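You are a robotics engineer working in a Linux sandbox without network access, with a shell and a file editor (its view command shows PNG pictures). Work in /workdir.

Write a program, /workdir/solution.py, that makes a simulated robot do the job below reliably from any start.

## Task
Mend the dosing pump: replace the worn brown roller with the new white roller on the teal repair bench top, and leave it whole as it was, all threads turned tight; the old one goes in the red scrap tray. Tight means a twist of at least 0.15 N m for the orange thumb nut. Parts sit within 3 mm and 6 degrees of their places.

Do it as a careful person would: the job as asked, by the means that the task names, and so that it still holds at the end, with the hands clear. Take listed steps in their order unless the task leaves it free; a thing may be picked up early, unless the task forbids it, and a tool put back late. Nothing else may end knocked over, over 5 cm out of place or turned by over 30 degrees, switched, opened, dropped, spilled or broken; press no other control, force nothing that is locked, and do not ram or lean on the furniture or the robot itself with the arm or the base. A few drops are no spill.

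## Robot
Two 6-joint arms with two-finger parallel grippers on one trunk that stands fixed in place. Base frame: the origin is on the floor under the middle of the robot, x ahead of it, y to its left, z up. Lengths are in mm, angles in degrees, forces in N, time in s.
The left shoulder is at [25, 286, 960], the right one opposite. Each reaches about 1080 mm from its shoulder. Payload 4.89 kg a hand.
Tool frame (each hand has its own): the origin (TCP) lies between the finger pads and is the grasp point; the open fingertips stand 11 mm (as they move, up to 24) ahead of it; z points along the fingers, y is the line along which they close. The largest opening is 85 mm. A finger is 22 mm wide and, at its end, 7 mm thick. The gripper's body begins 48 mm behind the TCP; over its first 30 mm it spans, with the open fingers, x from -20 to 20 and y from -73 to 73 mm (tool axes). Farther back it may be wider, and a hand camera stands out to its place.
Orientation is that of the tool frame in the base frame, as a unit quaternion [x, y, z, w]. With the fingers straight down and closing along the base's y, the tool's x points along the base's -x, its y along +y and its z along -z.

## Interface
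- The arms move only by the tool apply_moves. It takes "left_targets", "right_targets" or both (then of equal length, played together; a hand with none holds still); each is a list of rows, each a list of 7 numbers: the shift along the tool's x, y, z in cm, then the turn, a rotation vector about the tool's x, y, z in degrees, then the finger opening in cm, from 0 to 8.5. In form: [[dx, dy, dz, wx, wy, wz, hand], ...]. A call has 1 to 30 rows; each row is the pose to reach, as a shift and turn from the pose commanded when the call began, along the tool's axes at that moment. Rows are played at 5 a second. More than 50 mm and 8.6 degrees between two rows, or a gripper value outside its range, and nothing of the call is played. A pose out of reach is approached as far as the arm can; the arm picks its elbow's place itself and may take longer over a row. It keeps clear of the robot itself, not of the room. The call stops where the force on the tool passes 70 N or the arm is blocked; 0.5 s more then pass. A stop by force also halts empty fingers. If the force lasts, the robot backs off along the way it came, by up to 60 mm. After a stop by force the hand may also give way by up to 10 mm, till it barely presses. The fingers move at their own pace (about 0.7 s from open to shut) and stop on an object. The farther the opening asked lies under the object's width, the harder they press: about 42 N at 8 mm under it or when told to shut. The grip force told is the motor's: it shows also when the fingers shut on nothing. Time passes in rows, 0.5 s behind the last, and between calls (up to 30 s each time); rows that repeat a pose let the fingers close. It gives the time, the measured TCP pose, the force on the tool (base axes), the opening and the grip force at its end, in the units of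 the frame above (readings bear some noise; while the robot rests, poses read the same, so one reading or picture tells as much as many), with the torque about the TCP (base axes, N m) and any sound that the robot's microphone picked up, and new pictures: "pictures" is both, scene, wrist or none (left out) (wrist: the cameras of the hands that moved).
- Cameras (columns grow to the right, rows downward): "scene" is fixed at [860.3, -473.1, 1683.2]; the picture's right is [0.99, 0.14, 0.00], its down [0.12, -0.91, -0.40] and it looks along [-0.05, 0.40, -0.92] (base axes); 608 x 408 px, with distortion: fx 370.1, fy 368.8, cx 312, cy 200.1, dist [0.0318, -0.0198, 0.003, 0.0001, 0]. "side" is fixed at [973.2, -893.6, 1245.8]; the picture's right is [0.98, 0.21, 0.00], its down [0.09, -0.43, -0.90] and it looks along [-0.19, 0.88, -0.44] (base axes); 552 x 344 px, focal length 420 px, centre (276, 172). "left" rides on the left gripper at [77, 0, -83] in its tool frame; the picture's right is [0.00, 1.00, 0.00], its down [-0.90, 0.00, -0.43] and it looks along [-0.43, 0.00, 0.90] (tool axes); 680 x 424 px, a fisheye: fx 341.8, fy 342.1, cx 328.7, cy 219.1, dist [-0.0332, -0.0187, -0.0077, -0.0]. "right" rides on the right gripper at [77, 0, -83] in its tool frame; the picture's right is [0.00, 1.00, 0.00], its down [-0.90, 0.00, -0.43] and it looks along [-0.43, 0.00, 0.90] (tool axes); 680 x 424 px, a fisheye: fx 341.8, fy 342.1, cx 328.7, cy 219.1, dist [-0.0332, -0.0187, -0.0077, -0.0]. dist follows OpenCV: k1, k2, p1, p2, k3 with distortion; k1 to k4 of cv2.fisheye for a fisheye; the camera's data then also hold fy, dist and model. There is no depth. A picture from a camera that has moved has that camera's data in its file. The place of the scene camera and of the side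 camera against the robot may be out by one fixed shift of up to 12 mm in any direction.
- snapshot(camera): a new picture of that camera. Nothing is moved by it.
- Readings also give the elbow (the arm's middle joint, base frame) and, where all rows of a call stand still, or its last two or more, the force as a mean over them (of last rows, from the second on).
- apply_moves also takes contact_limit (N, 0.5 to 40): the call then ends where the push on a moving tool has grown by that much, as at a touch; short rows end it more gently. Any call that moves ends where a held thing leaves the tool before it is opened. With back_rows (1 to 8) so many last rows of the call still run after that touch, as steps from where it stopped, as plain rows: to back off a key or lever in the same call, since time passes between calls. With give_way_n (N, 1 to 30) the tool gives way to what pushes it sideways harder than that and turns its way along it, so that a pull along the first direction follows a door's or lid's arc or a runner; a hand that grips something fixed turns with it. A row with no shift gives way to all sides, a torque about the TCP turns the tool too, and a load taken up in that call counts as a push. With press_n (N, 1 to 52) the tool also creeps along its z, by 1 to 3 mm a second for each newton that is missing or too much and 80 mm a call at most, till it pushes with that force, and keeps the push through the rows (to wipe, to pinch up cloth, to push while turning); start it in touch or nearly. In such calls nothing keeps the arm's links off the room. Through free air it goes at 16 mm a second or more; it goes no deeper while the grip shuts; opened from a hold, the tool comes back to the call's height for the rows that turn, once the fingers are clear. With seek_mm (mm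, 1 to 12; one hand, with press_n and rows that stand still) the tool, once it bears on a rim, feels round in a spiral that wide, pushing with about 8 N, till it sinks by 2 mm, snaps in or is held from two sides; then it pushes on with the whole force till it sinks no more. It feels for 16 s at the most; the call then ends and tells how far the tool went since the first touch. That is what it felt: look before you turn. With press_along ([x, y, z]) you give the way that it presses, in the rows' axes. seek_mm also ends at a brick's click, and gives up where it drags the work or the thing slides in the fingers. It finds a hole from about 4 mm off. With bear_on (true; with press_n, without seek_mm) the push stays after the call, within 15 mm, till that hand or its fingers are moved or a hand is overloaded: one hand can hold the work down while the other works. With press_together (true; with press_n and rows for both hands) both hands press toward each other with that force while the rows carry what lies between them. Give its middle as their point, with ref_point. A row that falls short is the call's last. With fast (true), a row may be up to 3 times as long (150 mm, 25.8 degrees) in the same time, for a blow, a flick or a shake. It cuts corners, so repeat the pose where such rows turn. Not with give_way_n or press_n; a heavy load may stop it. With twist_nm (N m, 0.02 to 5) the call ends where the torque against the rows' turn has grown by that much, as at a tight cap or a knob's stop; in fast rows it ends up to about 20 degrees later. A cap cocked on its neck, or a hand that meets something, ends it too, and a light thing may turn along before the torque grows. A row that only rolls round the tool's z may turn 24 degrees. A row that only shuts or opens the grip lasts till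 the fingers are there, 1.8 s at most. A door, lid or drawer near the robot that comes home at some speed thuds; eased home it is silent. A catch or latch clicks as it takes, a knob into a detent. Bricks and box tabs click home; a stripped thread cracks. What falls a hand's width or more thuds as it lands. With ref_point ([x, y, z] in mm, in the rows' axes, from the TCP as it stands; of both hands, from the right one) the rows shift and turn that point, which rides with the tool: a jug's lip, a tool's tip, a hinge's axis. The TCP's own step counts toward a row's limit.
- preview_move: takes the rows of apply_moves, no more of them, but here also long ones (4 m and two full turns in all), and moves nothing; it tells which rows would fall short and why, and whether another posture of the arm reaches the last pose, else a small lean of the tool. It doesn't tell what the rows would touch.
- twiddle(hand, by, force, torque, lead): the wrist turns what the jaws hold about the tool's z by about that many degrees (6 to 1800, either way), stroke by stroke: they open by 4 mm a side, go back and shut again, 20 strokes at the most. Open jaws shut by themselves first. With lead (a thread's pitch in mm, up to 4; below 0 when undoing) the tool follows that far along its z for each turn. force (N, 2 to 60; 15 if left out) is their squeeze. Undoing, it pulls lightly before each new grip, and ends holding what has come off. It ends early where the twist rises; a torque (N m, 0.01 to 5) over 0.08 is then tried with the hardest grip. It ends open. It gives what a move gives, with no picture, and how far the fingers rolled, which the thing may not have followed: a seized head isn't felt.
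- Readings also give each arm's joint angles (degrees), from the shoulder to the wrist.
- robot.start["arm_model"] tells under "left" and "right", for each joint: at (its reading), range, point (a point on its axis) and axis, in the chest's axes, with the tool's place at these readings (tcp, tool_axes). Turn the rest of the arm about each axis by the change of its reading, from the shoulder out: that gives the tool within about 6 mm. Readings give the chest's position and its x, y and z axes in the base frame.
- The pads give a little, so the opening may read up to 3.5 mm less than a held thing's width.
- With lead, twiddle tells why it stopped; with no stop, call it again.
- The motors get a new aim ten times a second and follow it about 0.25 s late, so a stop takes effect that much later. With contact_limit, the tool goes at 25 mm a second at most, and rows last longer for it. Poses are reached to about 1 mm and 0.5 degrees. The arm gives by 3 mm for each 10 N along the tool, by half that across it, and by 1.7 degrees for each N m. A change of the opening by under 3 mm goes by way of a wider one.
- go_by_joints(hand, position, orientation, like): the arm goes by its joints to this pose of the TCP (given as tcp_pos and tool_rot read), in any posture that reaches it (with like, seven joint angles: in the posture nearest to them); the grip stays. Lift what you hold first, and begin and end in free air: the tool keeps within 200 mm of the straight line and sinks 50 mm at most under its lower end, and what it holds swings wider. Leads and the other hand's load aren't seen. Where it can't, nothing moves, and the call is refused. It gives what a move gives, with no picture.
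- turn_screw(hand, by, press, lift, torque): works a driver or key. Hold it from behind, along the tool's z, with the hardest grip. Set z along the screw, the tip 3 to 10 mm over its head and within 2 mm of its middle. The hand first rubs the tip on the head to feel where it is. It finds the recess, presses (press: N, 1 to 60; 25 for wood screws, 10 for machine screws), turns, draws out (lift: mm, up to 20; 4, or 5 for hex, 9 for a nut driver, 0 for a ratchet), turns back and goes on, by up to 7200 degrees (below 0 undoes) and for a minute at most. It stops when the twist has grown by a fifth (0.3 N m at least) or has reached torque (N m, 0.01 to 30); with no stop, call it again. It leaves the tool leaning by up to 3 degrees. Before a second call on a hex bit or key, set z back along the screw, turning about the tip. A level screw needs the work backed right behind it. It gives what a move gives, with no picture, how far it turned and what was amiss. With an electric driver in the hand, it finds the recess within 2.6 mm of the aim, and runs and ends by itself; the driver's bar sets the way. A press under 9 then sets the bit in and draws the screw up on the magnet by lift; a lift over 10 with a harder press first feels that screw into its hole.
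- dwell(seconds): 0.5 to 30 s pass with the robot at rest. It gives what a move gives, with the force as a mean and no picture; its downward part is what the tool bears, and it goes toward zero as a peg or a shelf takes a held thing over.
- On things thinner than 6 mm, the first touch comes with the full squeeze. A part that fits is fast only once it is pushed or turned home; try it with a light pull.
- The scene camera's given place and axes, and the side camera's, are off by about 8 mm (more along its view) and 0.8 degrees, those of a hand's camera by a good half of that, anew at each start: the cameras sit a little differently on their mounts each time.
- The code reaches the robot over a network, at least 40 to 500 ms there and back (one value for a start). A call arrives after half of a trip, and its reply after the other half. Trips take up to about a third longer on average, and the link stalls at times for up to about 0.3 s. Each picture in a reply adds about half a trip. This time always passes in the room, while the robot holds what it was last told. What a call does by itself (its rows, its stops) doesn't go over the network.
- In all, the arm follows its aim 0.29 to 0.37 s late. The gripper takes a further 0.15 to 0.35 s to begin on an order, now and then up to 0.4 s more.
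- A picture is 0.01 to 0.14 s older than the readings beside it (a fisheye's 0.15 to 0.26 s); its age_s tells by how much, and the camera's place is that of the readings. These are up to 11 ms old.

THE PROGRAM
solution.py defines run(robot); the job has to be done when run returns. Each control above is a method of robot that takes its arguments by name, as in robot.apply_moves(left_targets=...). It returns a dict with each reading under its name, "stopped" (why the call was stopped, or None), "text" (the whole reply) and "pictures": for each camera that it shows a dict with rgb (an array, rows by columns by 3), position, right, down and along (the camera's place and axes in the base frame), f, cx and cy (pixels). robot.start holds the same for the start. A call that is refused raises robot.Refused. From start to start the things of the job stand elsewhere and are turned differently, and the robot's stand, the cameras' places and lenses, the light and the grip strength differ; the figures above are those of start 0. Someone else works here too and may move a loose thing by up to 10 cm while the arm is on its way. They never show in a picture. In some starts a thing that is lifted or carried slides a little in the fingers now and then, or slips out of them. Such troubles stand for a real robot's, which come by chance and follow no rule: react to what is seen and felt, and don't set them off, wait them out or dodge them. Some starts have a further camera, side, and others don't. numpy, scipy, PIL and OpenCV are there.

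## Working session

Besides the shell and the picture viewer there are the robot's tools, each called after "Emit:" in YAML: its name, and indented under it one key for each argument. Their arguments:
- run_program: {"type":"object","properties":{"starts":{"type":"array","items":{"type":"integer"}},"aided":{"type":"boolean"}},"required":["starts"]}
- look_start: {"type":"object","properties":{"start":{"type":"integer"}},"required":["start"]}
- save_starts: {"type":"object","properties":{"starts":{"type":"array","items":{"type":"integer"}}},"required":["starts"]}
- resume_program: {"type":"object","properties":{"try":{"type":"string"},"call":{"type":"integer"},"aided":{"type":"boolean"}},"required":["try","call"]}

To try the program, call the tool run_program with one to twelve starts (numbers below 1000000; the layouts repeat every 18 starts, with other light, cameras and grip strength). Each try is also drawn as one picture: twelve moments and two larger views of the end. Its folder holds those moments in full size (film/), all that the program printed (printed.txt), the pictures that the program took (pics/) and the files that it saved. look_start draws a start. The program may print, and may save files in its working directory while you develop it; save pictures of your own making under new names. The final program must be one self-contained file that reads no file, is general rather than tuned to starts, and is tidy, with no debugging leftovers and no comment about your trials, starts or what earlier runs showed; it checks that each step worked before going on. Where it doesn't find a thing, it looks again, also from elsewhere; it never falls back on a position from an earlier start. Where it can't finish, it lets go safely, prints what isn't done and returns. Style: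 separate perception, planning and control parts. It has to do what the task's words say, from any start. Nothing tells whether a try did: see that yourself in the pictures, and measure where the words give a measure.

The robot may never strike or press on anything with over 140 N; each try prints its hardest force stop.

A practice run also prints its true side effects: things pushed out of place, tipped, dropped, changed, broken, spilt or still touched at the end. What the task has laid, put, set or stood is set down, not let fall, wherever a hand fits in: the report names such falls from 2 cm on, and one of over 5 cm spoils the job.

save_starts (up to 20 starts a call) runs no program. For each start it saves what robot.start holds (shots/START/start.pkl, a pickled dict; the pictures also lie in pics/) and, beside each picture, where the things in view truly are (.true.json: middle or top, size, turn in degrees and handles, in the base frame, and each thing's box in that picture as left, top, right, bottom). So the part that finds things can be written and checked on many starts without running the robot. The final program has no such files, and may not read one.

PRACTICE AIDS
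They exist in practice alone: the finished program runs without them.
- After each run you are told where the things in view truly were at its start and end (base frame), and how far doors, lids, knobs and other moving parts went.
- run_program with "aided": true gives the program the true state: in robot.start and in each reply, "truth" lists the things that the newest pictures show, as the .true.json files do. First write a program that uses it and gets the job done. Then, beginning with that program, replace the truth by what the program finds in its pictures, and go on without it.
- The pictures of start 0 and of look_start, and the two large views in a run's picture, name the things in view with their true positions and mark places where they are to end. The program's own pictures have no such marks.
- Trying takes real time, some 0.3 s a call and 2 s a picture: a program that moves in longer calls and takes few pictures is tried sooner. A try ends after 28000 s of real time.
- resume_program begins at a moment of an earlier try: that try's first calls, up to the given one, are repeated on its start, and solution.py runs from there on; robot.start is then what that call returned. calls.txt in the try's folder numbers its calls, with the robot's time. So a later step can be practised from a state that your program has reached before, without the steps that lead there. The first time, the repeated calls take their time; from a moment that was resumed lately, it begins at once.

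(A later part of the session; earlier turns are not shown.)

```bash
cd /workdir/dev; cat src/2_perception.py
```

```text
# ======================================================================================================================
# Perception: outlines of known shapes, laid on the colour edges in the pictures
# ======================================================================================================================

# Lowest and highest hue, least saturation and least brightness of the strong colours.
HUES = {'orange': (11, 42, 0.3, 35), 'brown': (12, 40, 0.35, 15), 'blue': (205, 250, 0.5, 25),
        'red': (-20, 11, 0.5, 40), 'yellow': (46, 72, 0.45, 90), 'teal': (150, 198, 0.28, 25)}
# The mix of red, green and blue that falls most clearly at the edge of each colour.
CONTRAST = {'orange': (1, 0, -1), 'brown': (0, 1, -1), 'blue': (0, -1, 1), 'red': (1, -1, 0),
            'pale': (1, -0.4, -0.3), 'not teal': (1, -0.5, -0.4)}
# The ways in which a pose may be off, each as large as its likely error: on a level support, and in free space.
LEVEL_MOVES = np.array([[5, 0, 0, 0, 0, 0], [0, 5, 0, 0, 0, 0], [0, 0, 0, 0, 0, 8.]])
FREE_MOVES = np.diag([5, 5, 5, 20, 20, 20.])
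MOUNT_ERROR = np.array([4, 4, 4, 0.5, 0.5, 0.5])
GOOD_MATCH = 0.7


class View:
    """A picture with its camera. For a hand camera, mount corrects its place and opening tells where the fingers are."""

    def __init__(self, picture, mount=np.zeros(6), opening=None):
        self.rgb = cv2.GaussianBlur(np.asarray(picture['rgb'], np.float32), (0, 0), 0.6)
        self.f = picture['f']
        self.K = np.array([[self.f, 0, picture['cx']], [0, picture.get('fy', self.f), picture['cy']], [0, 0, 1]], float)
        self.fisheye = picture.get('model') == 'fisheye'
        self.dist = np.array(picture.get('dist', np.zeros(5)), float)
        axes = np.array([picture['right'], picture['down'], picture['along']]).T
        self.stated = Pose(picture['position'], Rotation.from_matrix(axes).as_matrix())
        self.tool = self.stated * CAMERA_ON_HAND.inverse()
        self.remount(mount)
        self.visible = np.ones(self.rgb.shape[:2], bool)
        if opening is not None:
            self.visible = ~self.silhouette([self.tool.apply(solid) for solid in finger_solids(round(opening))])
        self._masks, self._edges = {}, {}

    def remount(self, mount):
        self.pose = self.stated * Pose().nudged(mount)

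    def pixels(self, points):
        q = self.pose.inverse().apply(np.atleast_2d(points))
        aside = np.maximum(length(q[:, :2]), 1e-9)
        off_axis = np.minimum(np.arctan2(aside, q[:, 2]), 1.3 if self.fisheye else 0.9)
        if self.fisheye:
            radius = off_axis * np.polyval([*self.dist[3::-1], 1], off_axis ** 2)
            flat = q[:, :2] * (radius / aside)[:, None]
        else:
            k1, k2, p1, p2, k3 = self.dist
            x, y = (q[:, :2] * (np.tan(off_axis) / aside)[:, None]).T
            r2 = x * x + y * y
            gain = np.polyval([k3, k2, k1, 1], r2)
            flat = np.c_[x * gain + 2 * p1 * x * y + p2 * (r2 + 2 * x * x), y * gain + p1 * (r2 + 2 * y * y) + 2 * p2 * x * y]
        return flat * np.diag(self.K)[:2] + self.K[:2, 2]

    def rays(self, pixels):
        """Lines of sight through the pixels, in the camera's axes."""
        pixels = np.array(pixels, float).reshape(-1, 1, 2)
        if not len(pixels):
            return np.zeros((0, 3))
        undistort = cv2.fisheye.undistortPoints if self.fisheye else cv2.undistortPoints
        flat = undistort(pixels, self.K, self.dist)[:, 0]
        return unit(np.c_[flat, np.ones(len(flat))])

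    def sight(self, pixel):
        """The line of sight through one pixel, in the base's axes."""
        return self.pose.R @ self.rays(pixel)[0]

    def at_height(self, pixel, z):
        sight = self.sight(pixel)
        return self.pose.p + sight * (z - self.pose.p[2]) / min(sight[2], -0.05)

    def scale(self, point):
        """Pixels to a millimetre at that point."""
        return self.f / length(point - self.pose.p)

    def shows(self, mask, points):
        """For each point, whether it falls on the mask."""
        column, row = np.round(self.pixels(points)).astype(int).T
        inside = (column >= 0) & (column < mask.shape[1]) & (row >= 0) & (row < mask.shape[0])
        return inside & mask[np.where(inside, row, 0), np.where(inside, column, 0)]

    def silhouette(self, solids):
        canvas = np.zeros(self.rgb.shape[:2], np.uint8)
        for solid in solids:
            cv2.fillConvexPoly(canvas, cv2.convexHull(np.round(self.pixels(solid)).astype(np.int32)), 1)
        return canvas > 0

    def mask(self, colour):
        if colour not in self._masks:
            self._masks[colour] = self._classify(colour) & self.visible
        return self._masks[colour]

    def _classify(self, colour):
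        hue, saturation, value = cv2.split(cv2.cvtColor(self.rgb, cv2.COLOR_RGB2HSV))

        def within(low, high, least_saturation, least_value):
            return ((hue - low) % 360 <= high - low) & (saturation >= least_saturation) & (value >= least_value)

        if colour not in ('teal', 'not teal', 'pale'):
            return within(*HUES[colour])
        teal = within(*HUES['teal'])
        washed_out = saturation < (np.percentile(saturation[teal], 65) if teal.any() else 0.42) - 0.1
        if colour == 'pale':
            return washed_out & (value > 55)
        teal &= ~washed_out
        return teal if colour == 'teal' else ~teal

    def edges(self, colour):
        """Rays through the border of that colour, each set to a fraction of a pixel."""
        if colour not in self._edges:
            self._edges[colour] = self.rays(self._border(ndimage.binary_opening(self.mask(colour)), CONTRAST[colour]))
        return self._edges[colour]

    def _border(self, region, contrast):
        rows, columns = (index[:30000] for index in np.nonzero(region & ~ndimage.binary_erosion(region, border_value=1)))
        if not len(rows):
            return []
        soft = cv2.GaussianBlur(region.astype(np.float32), (0, 0), 1.5)
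        outward = -unit(np.c_[cv2.Sobel(soft, -1, 1, 0)[rows, columns], cv2.Sobel(soft, -1, 0, 1)[rows, columns]])
        steps = np.arange(-5, 4.6, 0.5)
        across = (np.c_[columns, rows][:, None] + steps[:, None] * outward[:, None]).astype(np.float32)

        def sampled(image):
            return cv2.remap(image.astype(np.float32), across, None, cv2.INTER_LINEAR, borderMode=cv2.BORDER_REPLICATE)

        fall = np.maximum(-np.diff(sampled(self.rgb @ contrast)), 0)
        steepest = 3 + fall[:, 3:-3].argmax(1)
        fall *= np.abs(np.arange(fall.shape[1]) - steepest[:, None]) <= 3
        offset = fall @ (steps[1:] - 0.25) / np.maximum(fall.sum(1), 1e-6)
        sound = (fall.sum(1) > 5) & (sampled(self.visible)[:, 8:-2].min(1) > 0.5)
        return (np.c_[columns, rows] + offset[:, None] * outward)[sound]

    def blobs(self, mask):
        """The middle pixel and the area of each patch of the mask."""
        _, _, stats, middles = cv2.connectedComponentsWithStats(ndimage.binary_opening(mask).astype(np.uint8))
        return [(middle, area) for middle, area in zip(middles[1:], stats[1:, cv2.CC_STAT_AREA]) if area >= 8]


def outline_distance(shape, pose, view, rays):
    """How many pixels each ray passes outside the shape's outline; below 0 inside it."""
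    seen = view.pose.inverse() * pose
    ahead = unit(seen.apply(shape.middle))
    aside = unit(np.cross(Y, ahead))
    axes = np.array([aside, np.cross(ahead, aside), ahead]).T

    def flattened(points):
        points = points @ axes
        return view.f * points[:, :2] / np.maximum(points[:, 2], 0.05 * length(points))[:, None]

    def outside(solid):
        corners = flattened(seen.apply(solid))
        corners = corners[cv2.convexHull(corners.astype(np.float32), returnPoints=False)[:, 0]]
        normals = unit((np.roll(corners, -1, 0) - corners)[:, ::-1] * (1, -1))
        return (spots @ normals.T - (corners * normals).sum(1)).max(1)

    spots = flattened(rays)
    distance = np.min([outside(solid) for solid in shape.solids], axis=0)
    if seen.axis @ ahead < -0.2:
        distance = np.max([distance, *(-outside(rim) for rim in shape.holes)], axis=0)
    return distance


def edges_near(shape, pose, view, gate, most=300):
    """The edge rays of the shape's colour within so many pixels of its outline."""
    rays = view.edges(shape.colour)
    middle = view.pose.inverse().apply(pose.apply(shape.middle))
    cone = np.arcsin(min(shape.radius / length(middle), 1)) + gate / view.f
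    rays = rays[rays @ unit(middle) > np.cos(cone)]
    rays = rays[np.abs(outline_distance(shape, pose, view, rays)) < gate]
    return rays[::1 + len(rays) // most]


def robust_solve(residuals, start, softness, rounds=7):
    """Gauss-Newton that gives little weight to outliers. The unknowns are scaled to about 1 and drawn lightly to 0."""
    x, identity = np.array(start, float), np.eye(len(start))
    for _ in range(rounds):
        r = residuals(x)
        slopes = np.array([(residuals(x + 1e-3 * e) - r) / 1e-3 for e in identity])
        weighted = slopes / (1 + (r / softness) ** 2)
        step = np.linalg.solve(weighted @ slopes.T + 2 * identity, -(weighted @ r + 2 * x))
        x += step
        if length(step) < 0.004:
            break
    return x


def fit(shape, pose, views, moves=LEVEL_MOVES, gates=(12, 3)):
    """The pose, reached by the given moves, that lays the shape's outline best on the edges in the views."""
    x = np.zeros(len(moves))
    for gate in gates:
        edges = [(view, edges_near(shape, pose.nudged(x @ moves), view, gate)) for view in views]
        x = robust_solve(lambda x: np.concatenate([outline_distance(shape, pose.nudged(x @ moves), view, rays)
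                                                   for view, rays in edges]), x, gate / 4)
    return pose.nudged(x @ moves)


def match(shape, pose, view):
    """The share of the outline's inside that has the shape's colour, less that share in a strip around it."""
    corners = view.pixels(pose.apply(shape.points))
    low, high = corners.min(0).astype(int) - 8, corners.max(0).astype(int) + 8
    step = 1 + int(np.prod(high - low) ** 0.5 / 70)
    pixels = np.mgrid[low[0]:high[0]:step, low[1]:high[1]:step].reshape(2, -1).T
    in_picture = ((pixels >= 0) & (pixels < view.visible.shape[::-1])).all(1)
    pixels = pixels[in_picture]
    pixels = pixels[view.visible[pixels[:, 1], pixels[:, 0]]]
    distance = outline_distance(shape, pose, view, view.rays(pixels))
    coloured = view.mask(shape.colour)[pixels[:, 1], pixels[:, 0]]
    inside, around = coloured[distance < -1], coloured[(distance > 1.5) & (distance < 6)]
    if in_picture.mean() < 0.5 or len(inside) < 15 or len(around) < 10:
        return 0.0
    return inside.mean() - around.mean()


def support(shape, pose, views):
    """A count of the edge points on the outline, to choose between rival poses of one shape."""
    return sum(np.exp(-outline_distance(shape, pose, view, edges_near(shape, pose, view, 3, most=9999)) ** 2).sum()
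               for view in views)


def best_fit(shape, guesses, views, moves=LEVEL_MOVES, gates=(30, 10, 3)):
    return max((fit(shape, guess, views, moves, gates) for guess in guesses), key=lambda pose: support(shape, pose, views))


def assembly(parts):
    """The pump's shape together with the parts mounted on it."""
    return Shape(PUMP.colour, PUMP.solids + [part.seat.apply(solid) for part in parts for solid in part.shape.solids])


def spot_pump(view):
    """The rough pose of the whole pump from its nuts, knob and label, or None. The nuts' spacing gives the distance."""
    oranges, best, least = view.blobs(view.mask('orange')), None, 15
    for (left, left_area), (right, right_area) in itertools.permutations(sorted(oranges, key=lambda b: -b[1])[:20], 2):
        a, b = (view.at_height(pixel, view.pose.p[2] - 1) - view.pose.p for pixel in (left, right))
        middle = view.pose.p + (a + b) / 2 * 2 * STUD_X / length(a - b)
        nut_area = np.pi * (13 * view.scale(middle)) ** 2
        if not all(0.25 < area / nut_area < 1.8 for area in (left_area, right_area)):
            continue
        pose = Pose(middle - (NUT_SEAT + 10) * Z, turned(Z, bearing(b - a)))
        miss = sum(min((length(pixel - view.pixels(pose.apply(point))[0]) for pixel, _ in view.blobs(view.mask(colour))),
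                       default=np.inf) for colour, point in (('yellow', LABEL), ('blue', (DISC_SEAT + 15) * Z)))
        if miss / view.scale(middle) / 2 < least:
            best, least = pose, miss / view.scale(middle) / 2
    if best is None:
        return None
    sight = unit(best.p - view.pose.p)
    return fit(PUMP, best, [view], np.vstack([LEVEL_MOVES, [*30 * sight, 0, 0, 0]]), gates=(15 * view.scale(best.p), 3, 2))


def calibrate(views, pump, whole):
    """The hand camera's mount and the pump's pose, solved together from views taken with the hand turned and leaned."""
    def unpack(x):
        for view in views:
            view.remount(x[:6] * MOUNT_ERROR)
        pose = pump.nudged(np.r_[x[6:9] * 15, 0, 0, x[9] * 3])
        return [(NUT, pose * Pose((side * STUD_X, 0, NUT_SEAT))) for side in (-1, 1)] + [(whole, pose)]

    def residuals(x):
        placed = unpack(x)
        return np.concatenate([outline_distance(*placed[i], view, rays) for view, i, rays in edges])

    x = np.zeros(10)
    for gate, count in ((45, 2), (12, 2), (5, 3), (2.5, 3)):
        edges = [(view, i, edges_near(shape, pose, view, gate, most=200))
                 for i, (shape, pose) in enumerate(unpack(x)[:count]) for view in views]
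        x = robust_solve(residuals, x, gate / 4)
    return x[:6] * MOUNT_ERROR, unpack(x)[-1][1], np.median(np.abs(residuals(x)))


def sightings(shape, view, level, known):
    """Pixels of patches with the shape's colour and size outside the known solids, those most alone on the bench first."""
    size = np.ptp(shape.points, axis=0)
    mask = view.mask(shape.colour) & ~ndimage.binary_dilation(view.silhouette(known), iterations=2)
    labels, found = ndimage.label(ndimage.binary_opening(mask))[0], []
    for label, box in enumerate(ndimage.find_objects(labels), 1):
        box = tuple(slice(max(side.start - 5, 0), side.stop + 5) for side in box)
        patch = ndimage.binary_fill_holes(labels[box] == label)
        pixel = (ndimage.center_of_mass(patch) + np.array([side.start for side in box]))[::-1]
        scale = view.scale(view.at_height(pixel, level + 10))
        if 0.2 < patch.sum() / (size[0] * size[1] * scale ** 2) < 3.5 and ndimage.distance_transform_edt(patch).max() > 0.2 * size[1] * scale:
            rim = ndimage.binary_dilation(patch, iterations=5) & ~ndimage.binary_dilation(patch, iterations=2)
            found.append((view.mask('teal')[box][rim].mean(), pixel))
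    return [pixel for _, pixel in sorted(found, key=lambda entry: -entry[0])]


def crossing(views, pixels):
    """The point nearest to the lines of sight through the pixels, and by how much they miss it."""
    across = [np.eye(3) - np.outer(view.sight(pixel), view.sight(pixel)) for view, pixel in zip(views, pixels)]
    point = np.linalg.lstsq(sum(across), sum(a @ view.pose.p for a, view in zip(across, views)), rcond=None)[0]
    return point, max(length(a @ (point - view.pose.p)) for a, view in zip(across, views))


def any_pose(shape, middle, views):
    """The pose of a part that may stand, lie or lean, from two or more views."""
    attitudes = [turned(Z, spin) for spin in range(0, shape.symmetry or 1, 30)]
    if shape is not COVER:
        tilt = 40 if shape is DISC else 90
        attitudes += [turned(Z, spin) @ turned(Y, tilt) for spin in range(0, 180 if shape.reversible else 360, 45)]
    if not shape.reversible:
        attitudes.append(turned(Y, 180))
    pose = best_fit(shape, [Pose(middle - R @ shape.middle, R) for R in attitudes], views, FREE_MOVES)
    if shape is DISC:
        pose = best_fit(shape, [pose * Pose(R=turned(Z, spin)) for spin in range(0, 120, 20)], views, FREE_MOVES, (8, 3))
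    return flipped(shape, pose) if shape.reversible and pose.tilt > 90 else pose


def flipped(shape, pose):
    return pose * Pose(2 * shape.middle, turned(Y, 180))


def in_hand(shape, held, view):
    """Where a held part shows in the tool frame. It can slide between the pads, and pitch or spin there."""
    x, y, z = view.tool.R.T
    pose = view.tool * held
    moves = np.array([[*x, 0, 0, 0], [*2 * z, 0, 0, 0], [*0.3 * y, 0, 0, 0], [0, 0, 0, *2 * y], [0, 0, 0, *2 * pose.axis]])
    pose = fit(shape, pose, [view], moves, gates=(16, 6, 3))
    return view.tool.inverse() * pose, match(shape, pose, view)


def brown_share(view, pose):
    """How much of the top of a roller at that pose shows brown."""
    return view.shows(view.mask('brown'), pose.apply(cylinder(6.5, 26, 26, corners=24))).mean()
```

```bash
cd /workdir/dev; cat src/3_planning.py
```

```text
# ======================================================================================================================
# Planning: what stands where, what the arm reaches, and poses and paths that keep the hand clear
# ======================================================================================================================

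LEANS = (0, 22, 12, 30, -15, -30, -45, -60)
LOWEST_LEAN, HIGHEST_LEAN = -66, 31
WRIST_RANGE = 168
CARRY_HEIGHT, TRAVEL_MARGIN = 36, 12


class Kinematics:
    """The arm in closed form: a pan joint, two links in one plane and a wrist of three joints."""

    def __init__(self, start, side):
        chest = Pose(start['chest position'], np.array(start['chest axes']).T)
        model = start['arm_model'][side]
        point, axis, tcp = chest.apply(model['point']), np.array(model['axis']) @ chest.R.T, chest.apply(model['tcp'])
        self.shoulder = point[0]
        self.span = sum(length(np.cross(point[b] - point[a], axis[1])) for a, b in ((1, 3), (3, 4)))
        self.offset = (point[5] - point[0]) @ axis[1]
        self.wrist_link, self.hand_link = (abs((tcp - point[5]) @ axis[joint]) for joint in (5, 6))

    def outward(self, point):
        return bearing(point - self.shoulder)

    def _wrist(self, p, fingers):
        """The first wrist joint in the arm's plane, and the way from it to the tool's axis."""
        centre = p - self.hand_link * fingers
        pan = self.outward(centre) - np.degrees(np.arcsin(self.offset / max(length((centre - self.shoulder)[:2]), 200)))
        normal = turned(Z, pan) @ Y
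        link = unit(np.cross(fingers, normal))
        return centre - self.offset * normal - self.wrist_link * link, link

    def roll(self, tool):
        """The angle of the last joint."""
        return bearing(self._wrist(tool.p, tool.axis)[1] @ tool.R * (-1, 1, 1))

    def with_roll(self, p, fingers, roll):
        link = self._wrist(p, fingers)[1]
        return Pose(p, np.array([-link, np.cross(link, fingers), fingers]).T @ turned(Z, roll))

    def reaches(self, tool, level):
        wrist = self._wrist(tool.p, tool.axis)[0]
        return (300 < length(wrist - self.shoulder) < self.span - 7 and wrist[2] > level + 135
                and abs(self.roll(tool)) <= WRIST_RANGE + 3)


class Bench:
    """The bench top around the pump: its level, and which ground has been seen to be bare."""
    SIZE, CELL = 1300, 4

    def __init__(self, pump):
        self.level = pump.p[2]
        self.corner = pump.p[:2] - self.SIZE / 2
        count = self.SIZE // self.CELL
        self.cells = self.corner + (np.indices((count, count))[::-1].reshape(2, -1).T + 0.5) * self.CELL
        self.bare = np.zeros((count, count), bool)

    def add_view(self, view):
        points = np.c_[self.cells, np.full(len(self.cells), self.level)]
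        steep = unit(points - view.pose.p)[:, 2] < -0.35
        self.bare |= (steep & view.shows(ndimage.binary_erosion(view.mask('teal')), points)).reshape(self.bare.shape)

    def footprint(self, solid):
        return cv2.convexHull(np.round(solid[:, :2] - self.corner).astype(np.int32))

    def account_for(self, thing):
        """The ground under a known thing, and the little that it hides, holds nothing else."""
        canvas = np.zeros(self.bare.shape, np.uint8)
        cv2.fillConvexPoly(canvas, self.footprint(thing.pose.apply(thing.shape.points)) // self.CELL, 1)
        self.bare |= ndimage.binary_dilation(canvas, iterations=4)

    def near_bare(self, point):
        return self.bare.ravel()[length(self.cells - point[:2]) < 45].any()

    def strange_heights(self):
        """Ground that never showed bare may hold something that rises steeply from its edge."""
        bare = ndimage.binary_closing(self.bare, iterations=2)
        top = np.full(bare.shape, 120, np.float32)
        if bare.any():
            cv2.fillConvexPoly(top, cv2.convexHull(cv2.findNonZero(bare.astype(np.uint8))), 270)
        heights = np.minimum(2.5 * self.CELL * ndimage.distance_transform_edt(~bare), top).astype(np.float32)
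        return self.level + cv2.resize(heights, (self.SIZE, self.SIZE), interpolation=cv2.INTER_NEAREST)


class Relief:
    """The height of whatever stands on the bench, millimetre by millimetre."""

    def __init__(self, bench, solids):
        self.level, self.corner = bench.level, bench.corner
        known = np.zeros((bench.SIZE, bench.SIZE), np.float32)
        for solid in sorted(solids, key=lambda solid: solid[:, 2].max()):
            cv2.fillConvexPoly(known, bench.footprint(solid), float(solid[:, 2].max()))
        self._maps = {0: np.maximum(known, bench.strange_heights())}

    def height(self, points, spread=0):
        """The greatest height within the spread of each point."""
        if spread not in self._maps:
            self._maps[spread] = cv2.dilate(self._maps[0], cv2.getStructuringElement(cv2.MORPH_ELLIPSE, (2 * spread + 1,) * 2))
        column, row = np.clip(np.round(np.atleast_2d(points)[:, :2] - self.corner), 0, Bench.SIZE - 1).astype(int).T
        return self._maps[spread][row, column]

    def gap(self, points, spread):
        return (points[:, 2] - self.height(points, spread)).min()

    def has_room(self, tool, openings):
        """Whether the hand fits at that pose, and so anywhere straight above it, at each of the openings."""
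        return (all(self.gap(tool.apply(np.vstack(finger_solids(round(opening)))), 1) >= 1 for opening in openings)
                and self.gap(tool.apply(HAND_BODY), 8) >= 6)

    def rise_to_travel(self, tool, carried):
        """How far the hand, with the solids that it carries, has to rise from that pose to move about freely."""
        points = tool.apply(np.vstack([HAND_BODY, *carried]))
        return max(0, TRAVEL_MARGIN - self.gap(points, 12), self.level + CARRY_HEIGHT - points[:, 2].min())


class Planner:
    """Plans for the scene as it stands. A grip is given as "held", the part's pose in the tool frame."""

    def __init__(self, kinematics, relief, pump):
        self.kinematics, self.relief, self.pump = kinematics, relief, pump

    def headings(self, favourite=None, step=15):
        favourite = self.pump.yaw + 90 if favourite is None else favourite
        return [favourite + turn for turn in sorted(range(step - 180, 181, step), key=abs)]

    def can_work_at(self, tool, openings, rise=30):
        return (self.relief.has_room(tool, openings)
                and all(self.kinematics.reaches(tool.raised(height), self.relief.level) for height in (0, rise)))

    def path(self, start, goal, carried, stride):
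        """Poses that lead up, across just clear of everything, and down to the goal, within the wrist's range."""
        rolls = [self.kinematics.roll(pose) for pose in (start, goal)]
        steps = max(length((goal.p - start.p)[:2]) / stride, (abs(rolls[1] - rolls[0]) + angle_between(start.axis, goal.axis)) / 7)
        poses = [self.kinematics.with_roll(start.p + share * (goal.p - start.p), unit(start.axis + share * (goal.axis - start.axis)),
                                           rolls[0] + share * (rolls[1] - rolls[0]))
                 for share in np.linspace(0, 1, 2 + int(steps))]
        if steps < 0.3:
            return [goal]
        rises = ndimage.maximum_filter1d([self.relief.rise_to_travel(pose, carried) for pose in poses], 3)
        return [pose.raised(rise) for pose, rise in zip(poses, rises)] + [goal]

    def viewpoints(self, point, distance):
        """Up to two poses from which the camera sees the point from clearly different sides."""
        found = []
        for lean, heading in itertools.product((0, 20, 30), self.headings()):
            R = pointing_down(heading, lean)
            tool = Pose(point - distance * R[:, 2], R)
            tool = tool.raised(self.relief.rise_to_travel(tool, finger_solids(FULL_OPENING)))
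            sight = unit(point - (tool * CAMERA_ON_HAND).p)
            if (tool.p[2] < point[2] + distance + 70 and self.kinematics.reaches(tool, self.relief.level)
                    and all(angle_between(sight, other) > 28 for _, other in found)):
                found.append((tool, sight))
            if len(found) == 2:
                break
        return [tool for tool, _ in found]

    def grasp(self, part, next_places):
        """A tool pose and opening to take the part so that next_places(held) has an answer, or None."""
        shape, tip = part.shape, fingertip(part.shape.width)
        for lean, spare in itertools.product(LEANS, (16, 9)):
            tried = 0
            for deeper, aside in itertools.product((0, -2, 3, -4, -6), (0, 4, -4, 8, -8, 11, -11)):
                for R in self._attitudes(part, lean):
                    grip_point = part.pose.apply(np.mean(shape.band) * Z)
                    tool = Pose(grip_point - R @ (aside, 0, tip - shape.depth - deeper), R)
                    held = tool.inverse() * part.pose
                    if self._holds_well(shape, held) and self.can_work_at(tool, (shape.width + spare, shape.width), shape.entry + 10):
                        if next_places(held) is not None:
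                            return tool, shape.width + spare
                        tried += 1
                        if part.pose.tilt < 5:
                            break
                if tried >= (3 if part.pose.tilt < 5 else 70):
                    break
        return None

    def _attitudes(self, part, lean):
        """Tool axes whose fingers close across the part."""
        shape, pose = part.shape, part.pose
        if shape is COVER:
            across = [pose.R[:, 1], -pose.R[:, 1]]
        elif 5 <= pose.tilt <= 175:
            across = [side * unit(np.cross(pose.axis, Z)) for side in (1, -1)]
        else:
            hole_in_view = [pose.yaw + angle + 180 for angle in PIN_ANGLES] if shape is DISC else []
            return [pointing_down(heading, lean) for heading in hole_in_view + self.headings()]
        attitudes = [pointing_down(bearing(line) - 90, lean) for line in across]
        return sorted((swing(R[:, 1], line) @ R for R, line in zip(attitudes, across)),
                      key=lambda R: abs(self.kinematics.roll(Pose(pose.p, R))))

    @staticmethod
    def _holds_well(shape, held):
        """Whether enough of the part's band lies between the pads."""
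        x, _, z = held.apply(np.outer(np.linspace(*shape.band, 20), Z)).T
        share = np.mean((np.abs(x) < PAD_HALF_WIDTH - 0.5) & (z < fingertip(shape.width) - 0.5))
        return share * np.ptp(shape.band) >= min(0.6 * np.ptp(shape.band), 9)

    def on_seat(self, part, held):
        """The tool pose that has the held part on its seat in the pump, or None."""
        shape, seat = part.shape, self.pump * part.seat
        if shape is NUT and (angle_between(held.axis, -Z) > 2.5 or length(held.apply(NUT_TOP * Z)[:2]) > 1.5):
            return None
        inward = bearing(self.pump.p - seat.p) if shape is WHITE_ROLLER else None
        tools = [seat * Pose(R=turned(Z, spin)) * held.inverse() for spin in range(0, 360, shape.symmetry or 360)]
        if shape.symmetry:
            tools.sort(key=lambda tool: abs(self.kinematics.roll(tool)))
        else:
            spins = [heading - bearing(tools[0].R[:, 1]) + 90 for heading in self.headings(inward)]
            tools = [seat * Pose(R=turned(Z, spin)) * held.inverse() for spin in spins]
        return next((tool for tool in tools if tool.axis[2] < -0.85
                     and self.can_work_at(tool, (shape.width + 8, shape.width), shape.entry + 15)), None)

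    def on_bench(self, part, held, wish, tilt=0):
        """A tool pose that sets the held part down at that tilt, on bare bench near the wish, or None."""
        shape, level = part.shape, self.relief.level
        around = block((-200, 200), (-200, 200), (0, 0), step=15)
        spots = wish + around[np.argsort(length(around))]
        spots = spots[self.relief.height(spots, 44) < level + 1]
        headings = self.headings(self.pump.yaw, 90) if shape is COVER else self.headings(step=30)
        for lean, spot, heading in itertools.product(self._leans(shape, held, tilt), spots[:200], headings):
            tool = self._standing(shape, held, pointing_down(heading, lean), spot, level)
            if (self.relief.height((tool * held).apply(shape.points), 22).max() < level + 1
                    and self.can_work_at(tool, (shape.width + 16, shape.width), 60)):
                return tool
        return None

    def in_tray(self, part, held, tray, tilt=0):
        """A tool pose that sets the held part down at that tilt on the tray's floor, or None."""
        inside = block((-36, 36), (-22, 22), (0, 0), step=12)
        spots = tray.apply(inside[np.argsort(length(inside))])
        headings = self.headings(self.kinematics.outward(tray.p), step=30)
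        for lean, spot, heading in itertools.product(self._leans(part.shape, held, tilt), spots, headings):
            tool = self._standing(part.shape, held, pointing_down(heading, lean), spot, tray.p[2] + TRAY_FLOOR)
            if self.can_work_at(tool, (part.shape.width + 12,), 45):
                return tool
        return None

    def _leans(self, shape, held, tilt):
        """The leans of the tool that give the held part that tilt and let it meet the ground before the fingers do."""
        upright = np.degrees(np.arctan2(-held.axis[0], -held.axis[2]))
        fingers = np.vstack(finger_solids(round(shape.width)))
        leans = {round(wrapped(upright + side * tilt, 180 if shape.reversible else 360), 1) for side in (1, -1)}
        return [lean for lean in leans if LOWEST_LEAN <= lean <= HIGHEST_LEAN
                and self._standing(shape, held, pointing_down(0, lean), np.zeros(3), 0).apply(fingers)[:, 2].min() >= 1]

    @staticmethod
    def _standing(shape, held, R, spot, level):
        """The tool pose with axes R that has the part's middle over the spot and its lowest point on the level."""
        placed = Pose(R=R) * held
        return Pose([*(spot - placed.apply(shape.middle))[:2], level - placed.apply(shape.points)[:, 2].min()], R)


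class Scene:
    """The things of the job and what is known of their places."""

    def __init__(self, pump):
        self.pump, self.bench = Thing('pump', PUMP), Bench(pump)
        self.tray, self.new_roller = Thing('scrap tray', TRAY), Thing('white roller', WHITE_ROLLER)
        self.nuts = [Thing(f'{name} thumb nut', NUT, seat=Pose((side * STUD_X, 0, NUT_SEAT)), mounted=True)
                     for name, side in (('left', -1), ('right', 1))]
        self.cover = Thing('cover', COVER, seat=Pose(COVER_SEAT * Z), mounted=True)
        self.disc = Thing('rotor disc', DISC, seat=Pose(DISC_SEAT * Z), mounted=True)
        self.rollers = [Thing('roller', WHITE_ROLLER, seat=Pose(pin + ROLLER_SEAT * Z), mounted=True) for pin in PINS]
        self.parts = [*self.nuts, self.cover, self.disc, *self.rollers, self.new_roller]
        self.place_pump(pump)

    def place_pump(self, pose):
        self.pump.pose = pose
        for part in self.parts:
            if part.mounted:
                part.pose = pose * part.seat

    def turn_rotor(self, angle):
        for part in (self.disc, *self.rollers):
            part.seat = Pose(R=turned(Z, angle)) * part.seat
        self.place_pump(self.pump.pose)

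    def pump_outline(self):
        return assembly([part for part in (*self.nuts, self.cover) if part.mounted])

    def solids(self, things):
        return [thing.pose.apply(solid) for thing in things if thing.pose
                for solid in (TRAY_BULK if thing is self.tray else thing.shape.bulk)]

    def relief(self, without=None):
        things = [thing for thing in (self.pump, self.tray, *self.parts) if thing.pose]
        for thing in things:
            self.bench.account_for(thing)
        pins = [(self.pump.pose * Pose(R=self.disc.seat.R)).apply(pin) for pin in PIN_SOLIDS]
        return Relief(self.bench, self.solids([thing for thing in things if thing is not without]) + pins)

    def over_pump(self, point, margin=0):
        local = self.pump.pose.inverse().apply(point)[:2]
        return ((local > PUMP.points.min(0)[:2] - margin) & (local < PUMP.points.max(0)[:2] + margin)).all()

    def in_tray(self, point):
        return bool(self.tray.pose) and (np.abs(self.tray.pose.inverse().apply(point)[:2]) < (61, 46)).all()

    def track_pump(self, view):
        """Follows the pump in a close view. False if it isn't about where it was."""
        shape, old = self.pump_outline(), self.pump.pose
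        new = fit(shape, old, [view], gates=(14, 6, 2.5))
        if support(shape, new, [view]) < 130:
            return False
        self.place_pump(old.toward(new, 0.6) if length(new.p - old.p) < 0.8 else new)
        return True

    def find_pump(self, view):
        """Finds the pump again by its label, in a view from high up."""
        shape, old = self.pump_outline(), self.pump.pose
        labels = [view.at_height(pixel, old.p[2] + LABEL[2]) for pixel, _ in view.blobs(view.mask('yellow'))]
        guesses = [Pose(label - R @ LABEL, R) for label in labels[:4] for R in (turned(Z, a) @ old.R for a in range(0, 360, 20))]
        pose = best_fit(shape, [old, *guesses], [view])
        if match(shape, pose, view) < 0.5:
            return False
        self.place_pump(pose)
        return True

    def find_tray(self, view):
        found = sightings(TRAY, view, self.bench.level, [])
        middles = [view.at_height(pixel, self.bench.level + 13) - 13 * Z for pixel in found]
        guesses = [Pose(middle, turned(Z, yaw)) for middle in middles for yaw in (0, 45, 90, 135)]
        pose = best_fit(TRAY, guesses, [view]) if guesses else None
        if pose is None or match(TRAY, pose, view) < 0.6:
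            return False
        self.tray.pose = pose
        return True

    def confirm(self, part, view):
        """Refines the place of a loose part. False if it isn't about where it was."""
        pose = fit(part.shape, part.pose, [view])
        if length(pose.p - part.pose.p) > 5 or match(part.shape, pose, view) < GOOD_MATCH - 0.2 * (part.shape is BROWN_ROLLER):
            return False
        part.pose = pose
        return True

    def sightings(self, part, view):
        """Patches that may be the part and aren't explained by other things."""
        colours = {'pale': ('pale', 'not teal'), 'brown': ('orange',)}.get(part.shape.colour, (part.shape.colour,))
        others = [thing for thing in (self.pump, *self.parts) if thing is not part and thing.shape.colour in colours]
        return sightings(part.shape, view, self.bench.level, self.solids(others))

    def plausible(self, point):
        """Whether a part could rest at that point, as against a drawing of one on something upright."""
        height = point[2] - self.bench.level
        return height > -30 and (height < 115 if self.over_pump(point, 30) else height < 40 and self.bench.near_bare(point))

    def recognise(self, part, views):
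        """The part's pose from two views, or None."""
        pairs = itertools.product(*(self.sightings(part, view) for view in views))
        crossings = sorted((crossing(views, pair) for pair in pairs), key=lambda found: found[1])
        for middle, miss in [found for found in crossings if self.plausible(found[0])][:4]:
            if miss < 3 + part.shape.radius / 4:
                pose = any_pose(part.shape, middle, views)
                if np.mean([match(part.shape, pose, view) for view in views]) > GOOD_MATCH - 0.2:
                    return self._at_rest(part.shape, pose, views)
        return None

    def _at_rest(self, shape, pose, views):
        """A part that seems to stand on the bench stands on it exactly."""
        if pose.tilt > 10 or abs(pose.p[2] - self.bench.level) > 4:
            return pose
        return fit(shape, Pose([*pose.p[:2], self.bench.level], swing(pose.axis, Z) @ pose.R), views)

    def off_seat(self, part):
        """How far the part is from its seat: sideways, upward and in tilt."""
        x, y, z = part.pose.p - (self.pump.pose * part.seat).p
        return np.hypot(x, y), z, part.pose.tilt
```

```bash
cd /workdir/dev; sed -n 1,330p src/4_control.py
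```

```text
# ======================================================================================================================
# Control: moves of the arm, and the skills built on them
# ======================================================================================================================

LEAST_TORQUE, AIMED_TORQUE = 0.15, 0.27
NUT_OPENING, NUT_GRIP_DEPTH = 36, 6
PARKING = {'left thumb nut': (-130, -40, 0), 'right thumb nut': (105, -110, 0), 'cover': (0, -140, 0), 'rotor disc': (-125, -125, 0)}
SPARE_PARKING = (-140, 20, 0)
# Views for calibration: heading against the way out from the shoulder, lean, and shift outward and to the left.
CALIBRATION_VIEWS = ((0, 22, 0, 0), (0, 0, -45, 0), (90, 0, 0, 30), (90, -30, -15, 0), (-90, -30, -15, 0), (-90, 0, 0, -30),
                     (-160, 0, -40, 0))


class Unfinished(Exception):
    """A step can't be done."""


class Setback(Exception):
    """A step has failed in a way that another attempt may mend."""


class Arm:
    """One arm. Every move is worked out from the pose last measured, so each one also corrects the one before."""

    def __init__(self, robot, side):
        self.robot, self.side = robot, side
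        self.bias = np.zeros(3)
        self._note(robot.start)
        self.opening = min(self.width, FULL_OPENING)

    def _note(self, reply):
        self._reading = Pose(reply[f'{self.side}_tcp_pos'], Rotation.from_quat(reply[f'{self.side}_tool_rot']).as_matrix())
        self.width, self.roll = reply[f'{self.side}_width'], reply[f'{self.side}_joint angles'][-1]
        self.torque = np.array(reply[f'{self.side}_torque'])
        return bool(reply['stopped'])

    @property
    def pose(self):
        return Pose(self._reading.p + self.bias, self._reading.R)

    def _play(self, steps, **options):
        """Plays poses given in the tool frame. True if the call was stopped."""
        rows = [[*map(float, step.p / 10), *map(float, rotation_vector(step.R)), self.opening / 10] for step in steps]
        return self._note(self.robot.apply_moves(**{f'{self.side}_targets': rows}, **options))

    def follow(self, poses, stride=30, **options):
        """Moves through the poses in rows of at most the stride. True if it was stopped on the way."""
        rows = []
        for a, b in zip([self.pose, *poses], poses):
            count = 1 + int(max(length(b.p - a.p) / stride, length(rotation_vector(a.R.T @ b.R)) / 8) - 1e-6)
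            rows += [a.toward(b, share) for share in np.linspace(0, 1, count + 1)[1:]]
        for first in range(0, len(rows), 27):
            part = rows[first:first + 27]
            if first:
                part.insert(0, self.pose.toward(part[0], 0.5))
            if length(part[0].p - self.pose.p) > 48 or length(rotation_vector(self.pose.R.T @ part[0].R)) > 8.5:
                return True
            if self._play([self.pose.inverse() * pose for pose in part], **options):
                return True
        return False

    def feel(self, goal, limit, stride=1.5):
        """Creeps toward the goal. True if it touched something."""
        return self.follow([goal], stride, contact_limit=limit)

    def align(self, goal, tolerance=0.3):
        """Corrects until the play in the joints is taken up."""
        for _ in range(5):
            error = self.pose.inverse() * goal
            if length((goal.p - self.pose.p)[:2]) < tolerance and abs(error.p[2]) < 1 and length(rotation_vector(error.R)) < 0.4:
                return
            if self.follow([goal, goal], contact_limit=6):
                return

    def grip(self, opening):
        self.opening = float(np.clip(opening, 0, FULL_OPENING))
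        self._play([Pose()])

    def spin(self, angle, pivot=np.zeros(3), pitch=0.0, step=23.9, **options):
        """Rolls about the tool's z through the pivot, advancing along a thread of that pitch. True if it was stopped."""
        angles = np.linspace(0, angle, 2 + int(abs(angle) / step))[1:]
        return self._play([Pose(pivot - turned(Z, a) @ pivot + pitch * a / 360 * Z, turned(Z, a)) for a in angles], **options)

    def seek(self):
        """Presses straight down and feels round for the hole or pin below."""
        self._play([Pose()] * 3, press_n=8, seek_mm=4, press_along=[float(v) for v in -self.pose.R[2]])

    def rest(self, seconds=0.5):
        self._note(self.robot.dwell(seconds=seconds))

    def twist(self):
        """The torque about the vertical, averaged at rest."""
        readings = []
        for _ in range(3):
            self.rest()
            readings.append(self.torque[2])
        return np.mean(readings)

    def look(self, mount):
        self.rest()
        view = View(self.robot.snapshot(camera=self.side)['pictures'][self.side], mount, self.width)
        self.bias += 0.2 * np.clip(view.tool.p - self.pose.p, -2, 2)
        return view


class Worker:
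    """The skills of the job. Each checks its own result, and raises Setback or Unfinished if it has failed."""

    def __init__(self, robot):
        self.robot, self.arm = robot, Arm(robot, 'right')
        self.kinematics = Kinematics(robot.start, 'right')
        self.mount, self.scene = np.zeros(6), None
        self.load = self.held = None

    # Moving and looking

    def planner(self, without=None):
        return Planner(self.kinematics, self.scene.relief(without), self.scene.pump.pose)

    def check_load(self):
        """Raises Setback if the part has left the fingers."""
        if self.load and self.arm.width < self.load.shape.width / 2:
            part, self.load = self.load, None
            part.last_seen = self.arm.pose.p
            raise Setback(f'the {part.name} slipped out of the fingers')

    def travel(self, goal, opening=None):
        arm = self.arm
        carried = [*finger_solids(round(arm.width))]
        if self.load:
            carried.append(self.held.apply(self.load.shape.points))
        elif opening is not None:
            arm.opening = min(opening, FULL_OPENING)
            carried += finger_solids(round(arm.opening))
        stride = 22 if self.load else 32
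        for _ in range(3):
            stopped = arm.follow(self.planner().path(arm.pose, goal, carried, stride), stride + 3)
            self.check_load()
            if stopped:
                arm.follow([arm.pose.raised(30)])
            elif length(arm.pose.p - goal.p) < 4 and length(rotation_vector(arm.pose.R.T @ goal.R)) < 1.5:
                return
        raise Setback('the hand could not get where it was going')

    def look(self):
        view = self.arm.look(self.mount)
        self.check_load()
        if self.scene:
            self.scene.bench.add_view(view)
        return view

    def look_from(self, tool):
        self.travel(tool, FULL_OPENING)
        return self.look()

    def fixed_view(self, camera='scene'):
        return View(self.robot.snapshot(camera=camera)['pictures'][camera])

    def overview(self, point):
        """Pictures of a wide stretch of bench around the point, one after the other."""
        return (self.look_from(tool) for tool in self.planner().viewpoints(point, 190))

    def watch_pump(self, view):
        """Follows the pump in that view, and returns how far it has moved. Raises Setback if it had to be found again."""
        before = self.scene.pump.pose
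        if self.scene.track_pump(view):
            return length(self.scene.pump.pose.p - before.p)
        self.arm.follow([self.arm.pose.raised(50)])
        if not any(self.scene.find_pump(view) for view in self.overview(before.p + 40 * Z)):
            raise Unfinished('the pump is out of sight')
        raise Setback('the pump was not where it had been')

    # Getting to know the bench

    def withdraw_left_arm(self):
        """Draws the idle hand back in front of its own shoulder, where it is in nobody's way."""
        left = Arm(self.robot, 'left')
        home = Kinematics(self.robot.start, 'left').shoulder + (420, 10, 120)
        left.follow([Pose([*left.pose.p[:2], max(left.pose.p[2], home[2])], left.pose.R), Pose(home, left.pose.R)], 40)

    def first_views(self):
        """Ever more pictures in which the pump may show: from the fixed cameras, then from a sweep of the hand."""
        yield self.fixed_view()
        if 'side' in self.robot.start['pictures']:
            yield self.fixed_view('side')
        for heading in (0, -25, 25, 50):
            way = turned(Z, heading) @ X
            self.arm.follow([Pose(self.kinematics.shoulder + 560 * way + 130 * Z, pointing_down(heading, 15))])
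            yield self.look()
            yield self.fixed_view()

    def survey(self):
        """Finds the pump, calibrates the hand camera on it, maps the bench and finds the tray and the new roller."""
        self.withdraw_left_arm()
        first, rough = next(((view, pose) for view in self.first_views() for pose in [spot_pump(view)] if pose), (None, None))
        if rough is None:
            raise Unfinished('the pump is nowhere to be seen')
        scene = self.scene = Scene(rough)
        scene.bench.add_view(first)
        scene.find_tray(first)
        high, near = next(((view, pose) for view in self.overview(rough.p + 50 * Z) for pose in [spot_pump(view)] if pose), (None, None))
        if near is None:
            raise Unfinished('the hand camera does not find the pump')
        scene.place_pump(near)
        outward = self.kinematics.outward(near.p)
        views = [high]
        for heading, lean, out, left in CALIBRATION_VIEWS:
            R = pointing_down(outward + heading, lean)
            tool = Pose(near.p + (NUT_SEAT + NUT_TOP) * Z + turned(Z, outward) @ (out, left, 0) - 62 * R[:, 2], R)
            if self.kinematics.reaches(tool, near.p[2]):
                views.append(self.look_from(tool))
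        self.mount, pump, misfit = calibrate(views, near, scene.pump_outline())
        if len(views) < 5 or misfit > 0.8:
            raise Unfinished('the hand camera could not be calibrated on the pump')
        scene = self.scene = Scene(pump)
        first.pose = Pose(first.pose.p + pump.p - rough.p, first.pose.R)
        for view in (first, *views):
            scene.bench.add_view(view)
        if not (scene.find_tray(high) or scene.find_tray(first)):
            self.search_tray()
        found = [view.at_height(pixel, pump.p[2] + 13) for view in (first, high) for pixel in scene.sightings(scene.new_roller, view)]
        scene.new_roller.last_seen = next((point for point in found if scene.plausible(point)), pump.p)
        self.search(scene.new_roller)

    def ring_of_stations(self):
        pump = self.scene.pump.pose
        return [pump.apply(turned(Z, angle) @ X * radius + 10 * Z) for radius in (170, 330) for angle in (-90, -150, -30, 180, 0)]

    def search_tray(self):
        scene = self.scene
        stations = ([scene.tray.pose.p] if scene.tray.pose else []) + self.ring_of_stations()
        if not any(scene.find_tray(view) for station in stations for view in self.overview(station)):
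            raise Unfinished('the scrap tray is nowhere to be seen')

    def stations(self, part):
        """Where to look for a part: where it was last, where the fixed camera shows something like it, then all round."""
        scene = self.scene
        level = scene.bench.level
        yield np.r_[part.last_seen[:2], level + (50 if scene.over_pump(part.last_seen) else 12)]
        view = self.fixed_view()
        found = [view.at_height(pixel, level + 12) for pixel in scene.sightings(part, view)]
        yield from sorted(filter(scene.plausible, found), key=lambda point: length(point - part.last_seen))[:3]
        yield scene.pump.pose.p + 50 * Z
        yield from self.ring_of_stations()

    def search(self, part):
        """Finds a part in whatever pose it has come to rest."""
        part.pose, part.mounted = None, False
        for station in self.stations(part):
            for _ in range(3):
                views = [self.look_from(tool) for tool in self.planner().viewpoints(station, 70)]
                pose = self.scene.recognise(part, views) if len(views) == 2 else None
                if pose is None:
                    break
                middle = pose.apply(part.shape.middle)
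                if length(middle - station) < 50:
                    part.pose = pose
                    return
                station = middle
        raise Unfinished(f'the {part.name} is nowhere to be seen')

    def lose_track(self, part, why):
        part.last_seen, part.pose, part.mounted = part.pose.p, None, False
        raise Setback(f'the {part.name} {why}')

    # Picking up and setting down

    def descend(self, goal, limit=6):
        """Comes down onto the goal in stages, each correcting the last. True if something was in the way."""
        for height, stride in ((9, 5), (3, 3), (0, 2)):
            if self.arm.pose.p[2] > goal.p[2] + height + 1 and self.arm.feel(goal.raised(height), limit, stride):
                return True
        self.arm.align(goal)
        return False

    def take(self, part, tool, opening):
        """Looks once more, grips the part and lifts it free."""
        arm, scene, shape, planned = self.arm, self.scene, part.shape, part.pose
        self.travel(tool.raised(28), opening)
        view = self.look()
        if part.mounted:
            self.watch_pump(view)
        elif not scene.confirm(part, view):
            self.lose_track(part, 'was not where it had been')
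        tool = part.pose * planned.inverse() * tool
        blocked = self.descend(tool)
        if not blocked:
            arm.grip(0)
        if blocked or abs(arm.width - shape.width) > 4:
            arm.grip(opening)
            arm.feel(arm.pose.raised(30), 10, 5)
            if part.mounted and blocked:
                raise Setback(f'the fingers did not get round the {part.name}')
            self.lose_track(part, 'could not be gripped')
        standing = not part.mounted and part.pose.tilt < 1
        if standing:
            scene.confirm(part, self.look())
        self.hold(part, arm.pose.inverse() * part.pose)
        self.lift(shape.entry + 5)

    def hold(self, part, held):
        """Notes the part as the hand's load. The fingers have centred it between them."""
        held.p[1] -= held.apply(np.mean(part.shape.band) * Z)[1]
        self.load, self.held = part, held
        part.last_seen, part.pose, part.mounted = part.pose.p, None, False

    def lift(self, height):
        goal = self.arm.pose.raised(height)
        for limit in (8, 12, 16):
            touched = self.arm.feel(goal, limit, 4)
            self.check_load()
            if not touched:
                return
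        raise Unfinished(f'the {self.load.name} does not come free')

    def release(self, spare=12):
        """Lets go of the load where it is and rises clear of it."""
        part, arm = self.load, self.arm
        part.pose, self.load = arm.pose * self.held, None
        arm.grip(part.shape.width + spare)
        arm.follow([arm.pose.raised(30)], 12)

    def lower(self, tool):
        """Lowers the load until it is borne. False if it met something well above the ground."""
        arm = self.arm
        if not arm.feel(tool.raised(5), 3, 4):
            self.check_load()
            arm.feel(tool.raised(-5), 2.5, 1.2)
        self.check_load()
        return arm.pose.p[2] < tool.p[2] + 14
```

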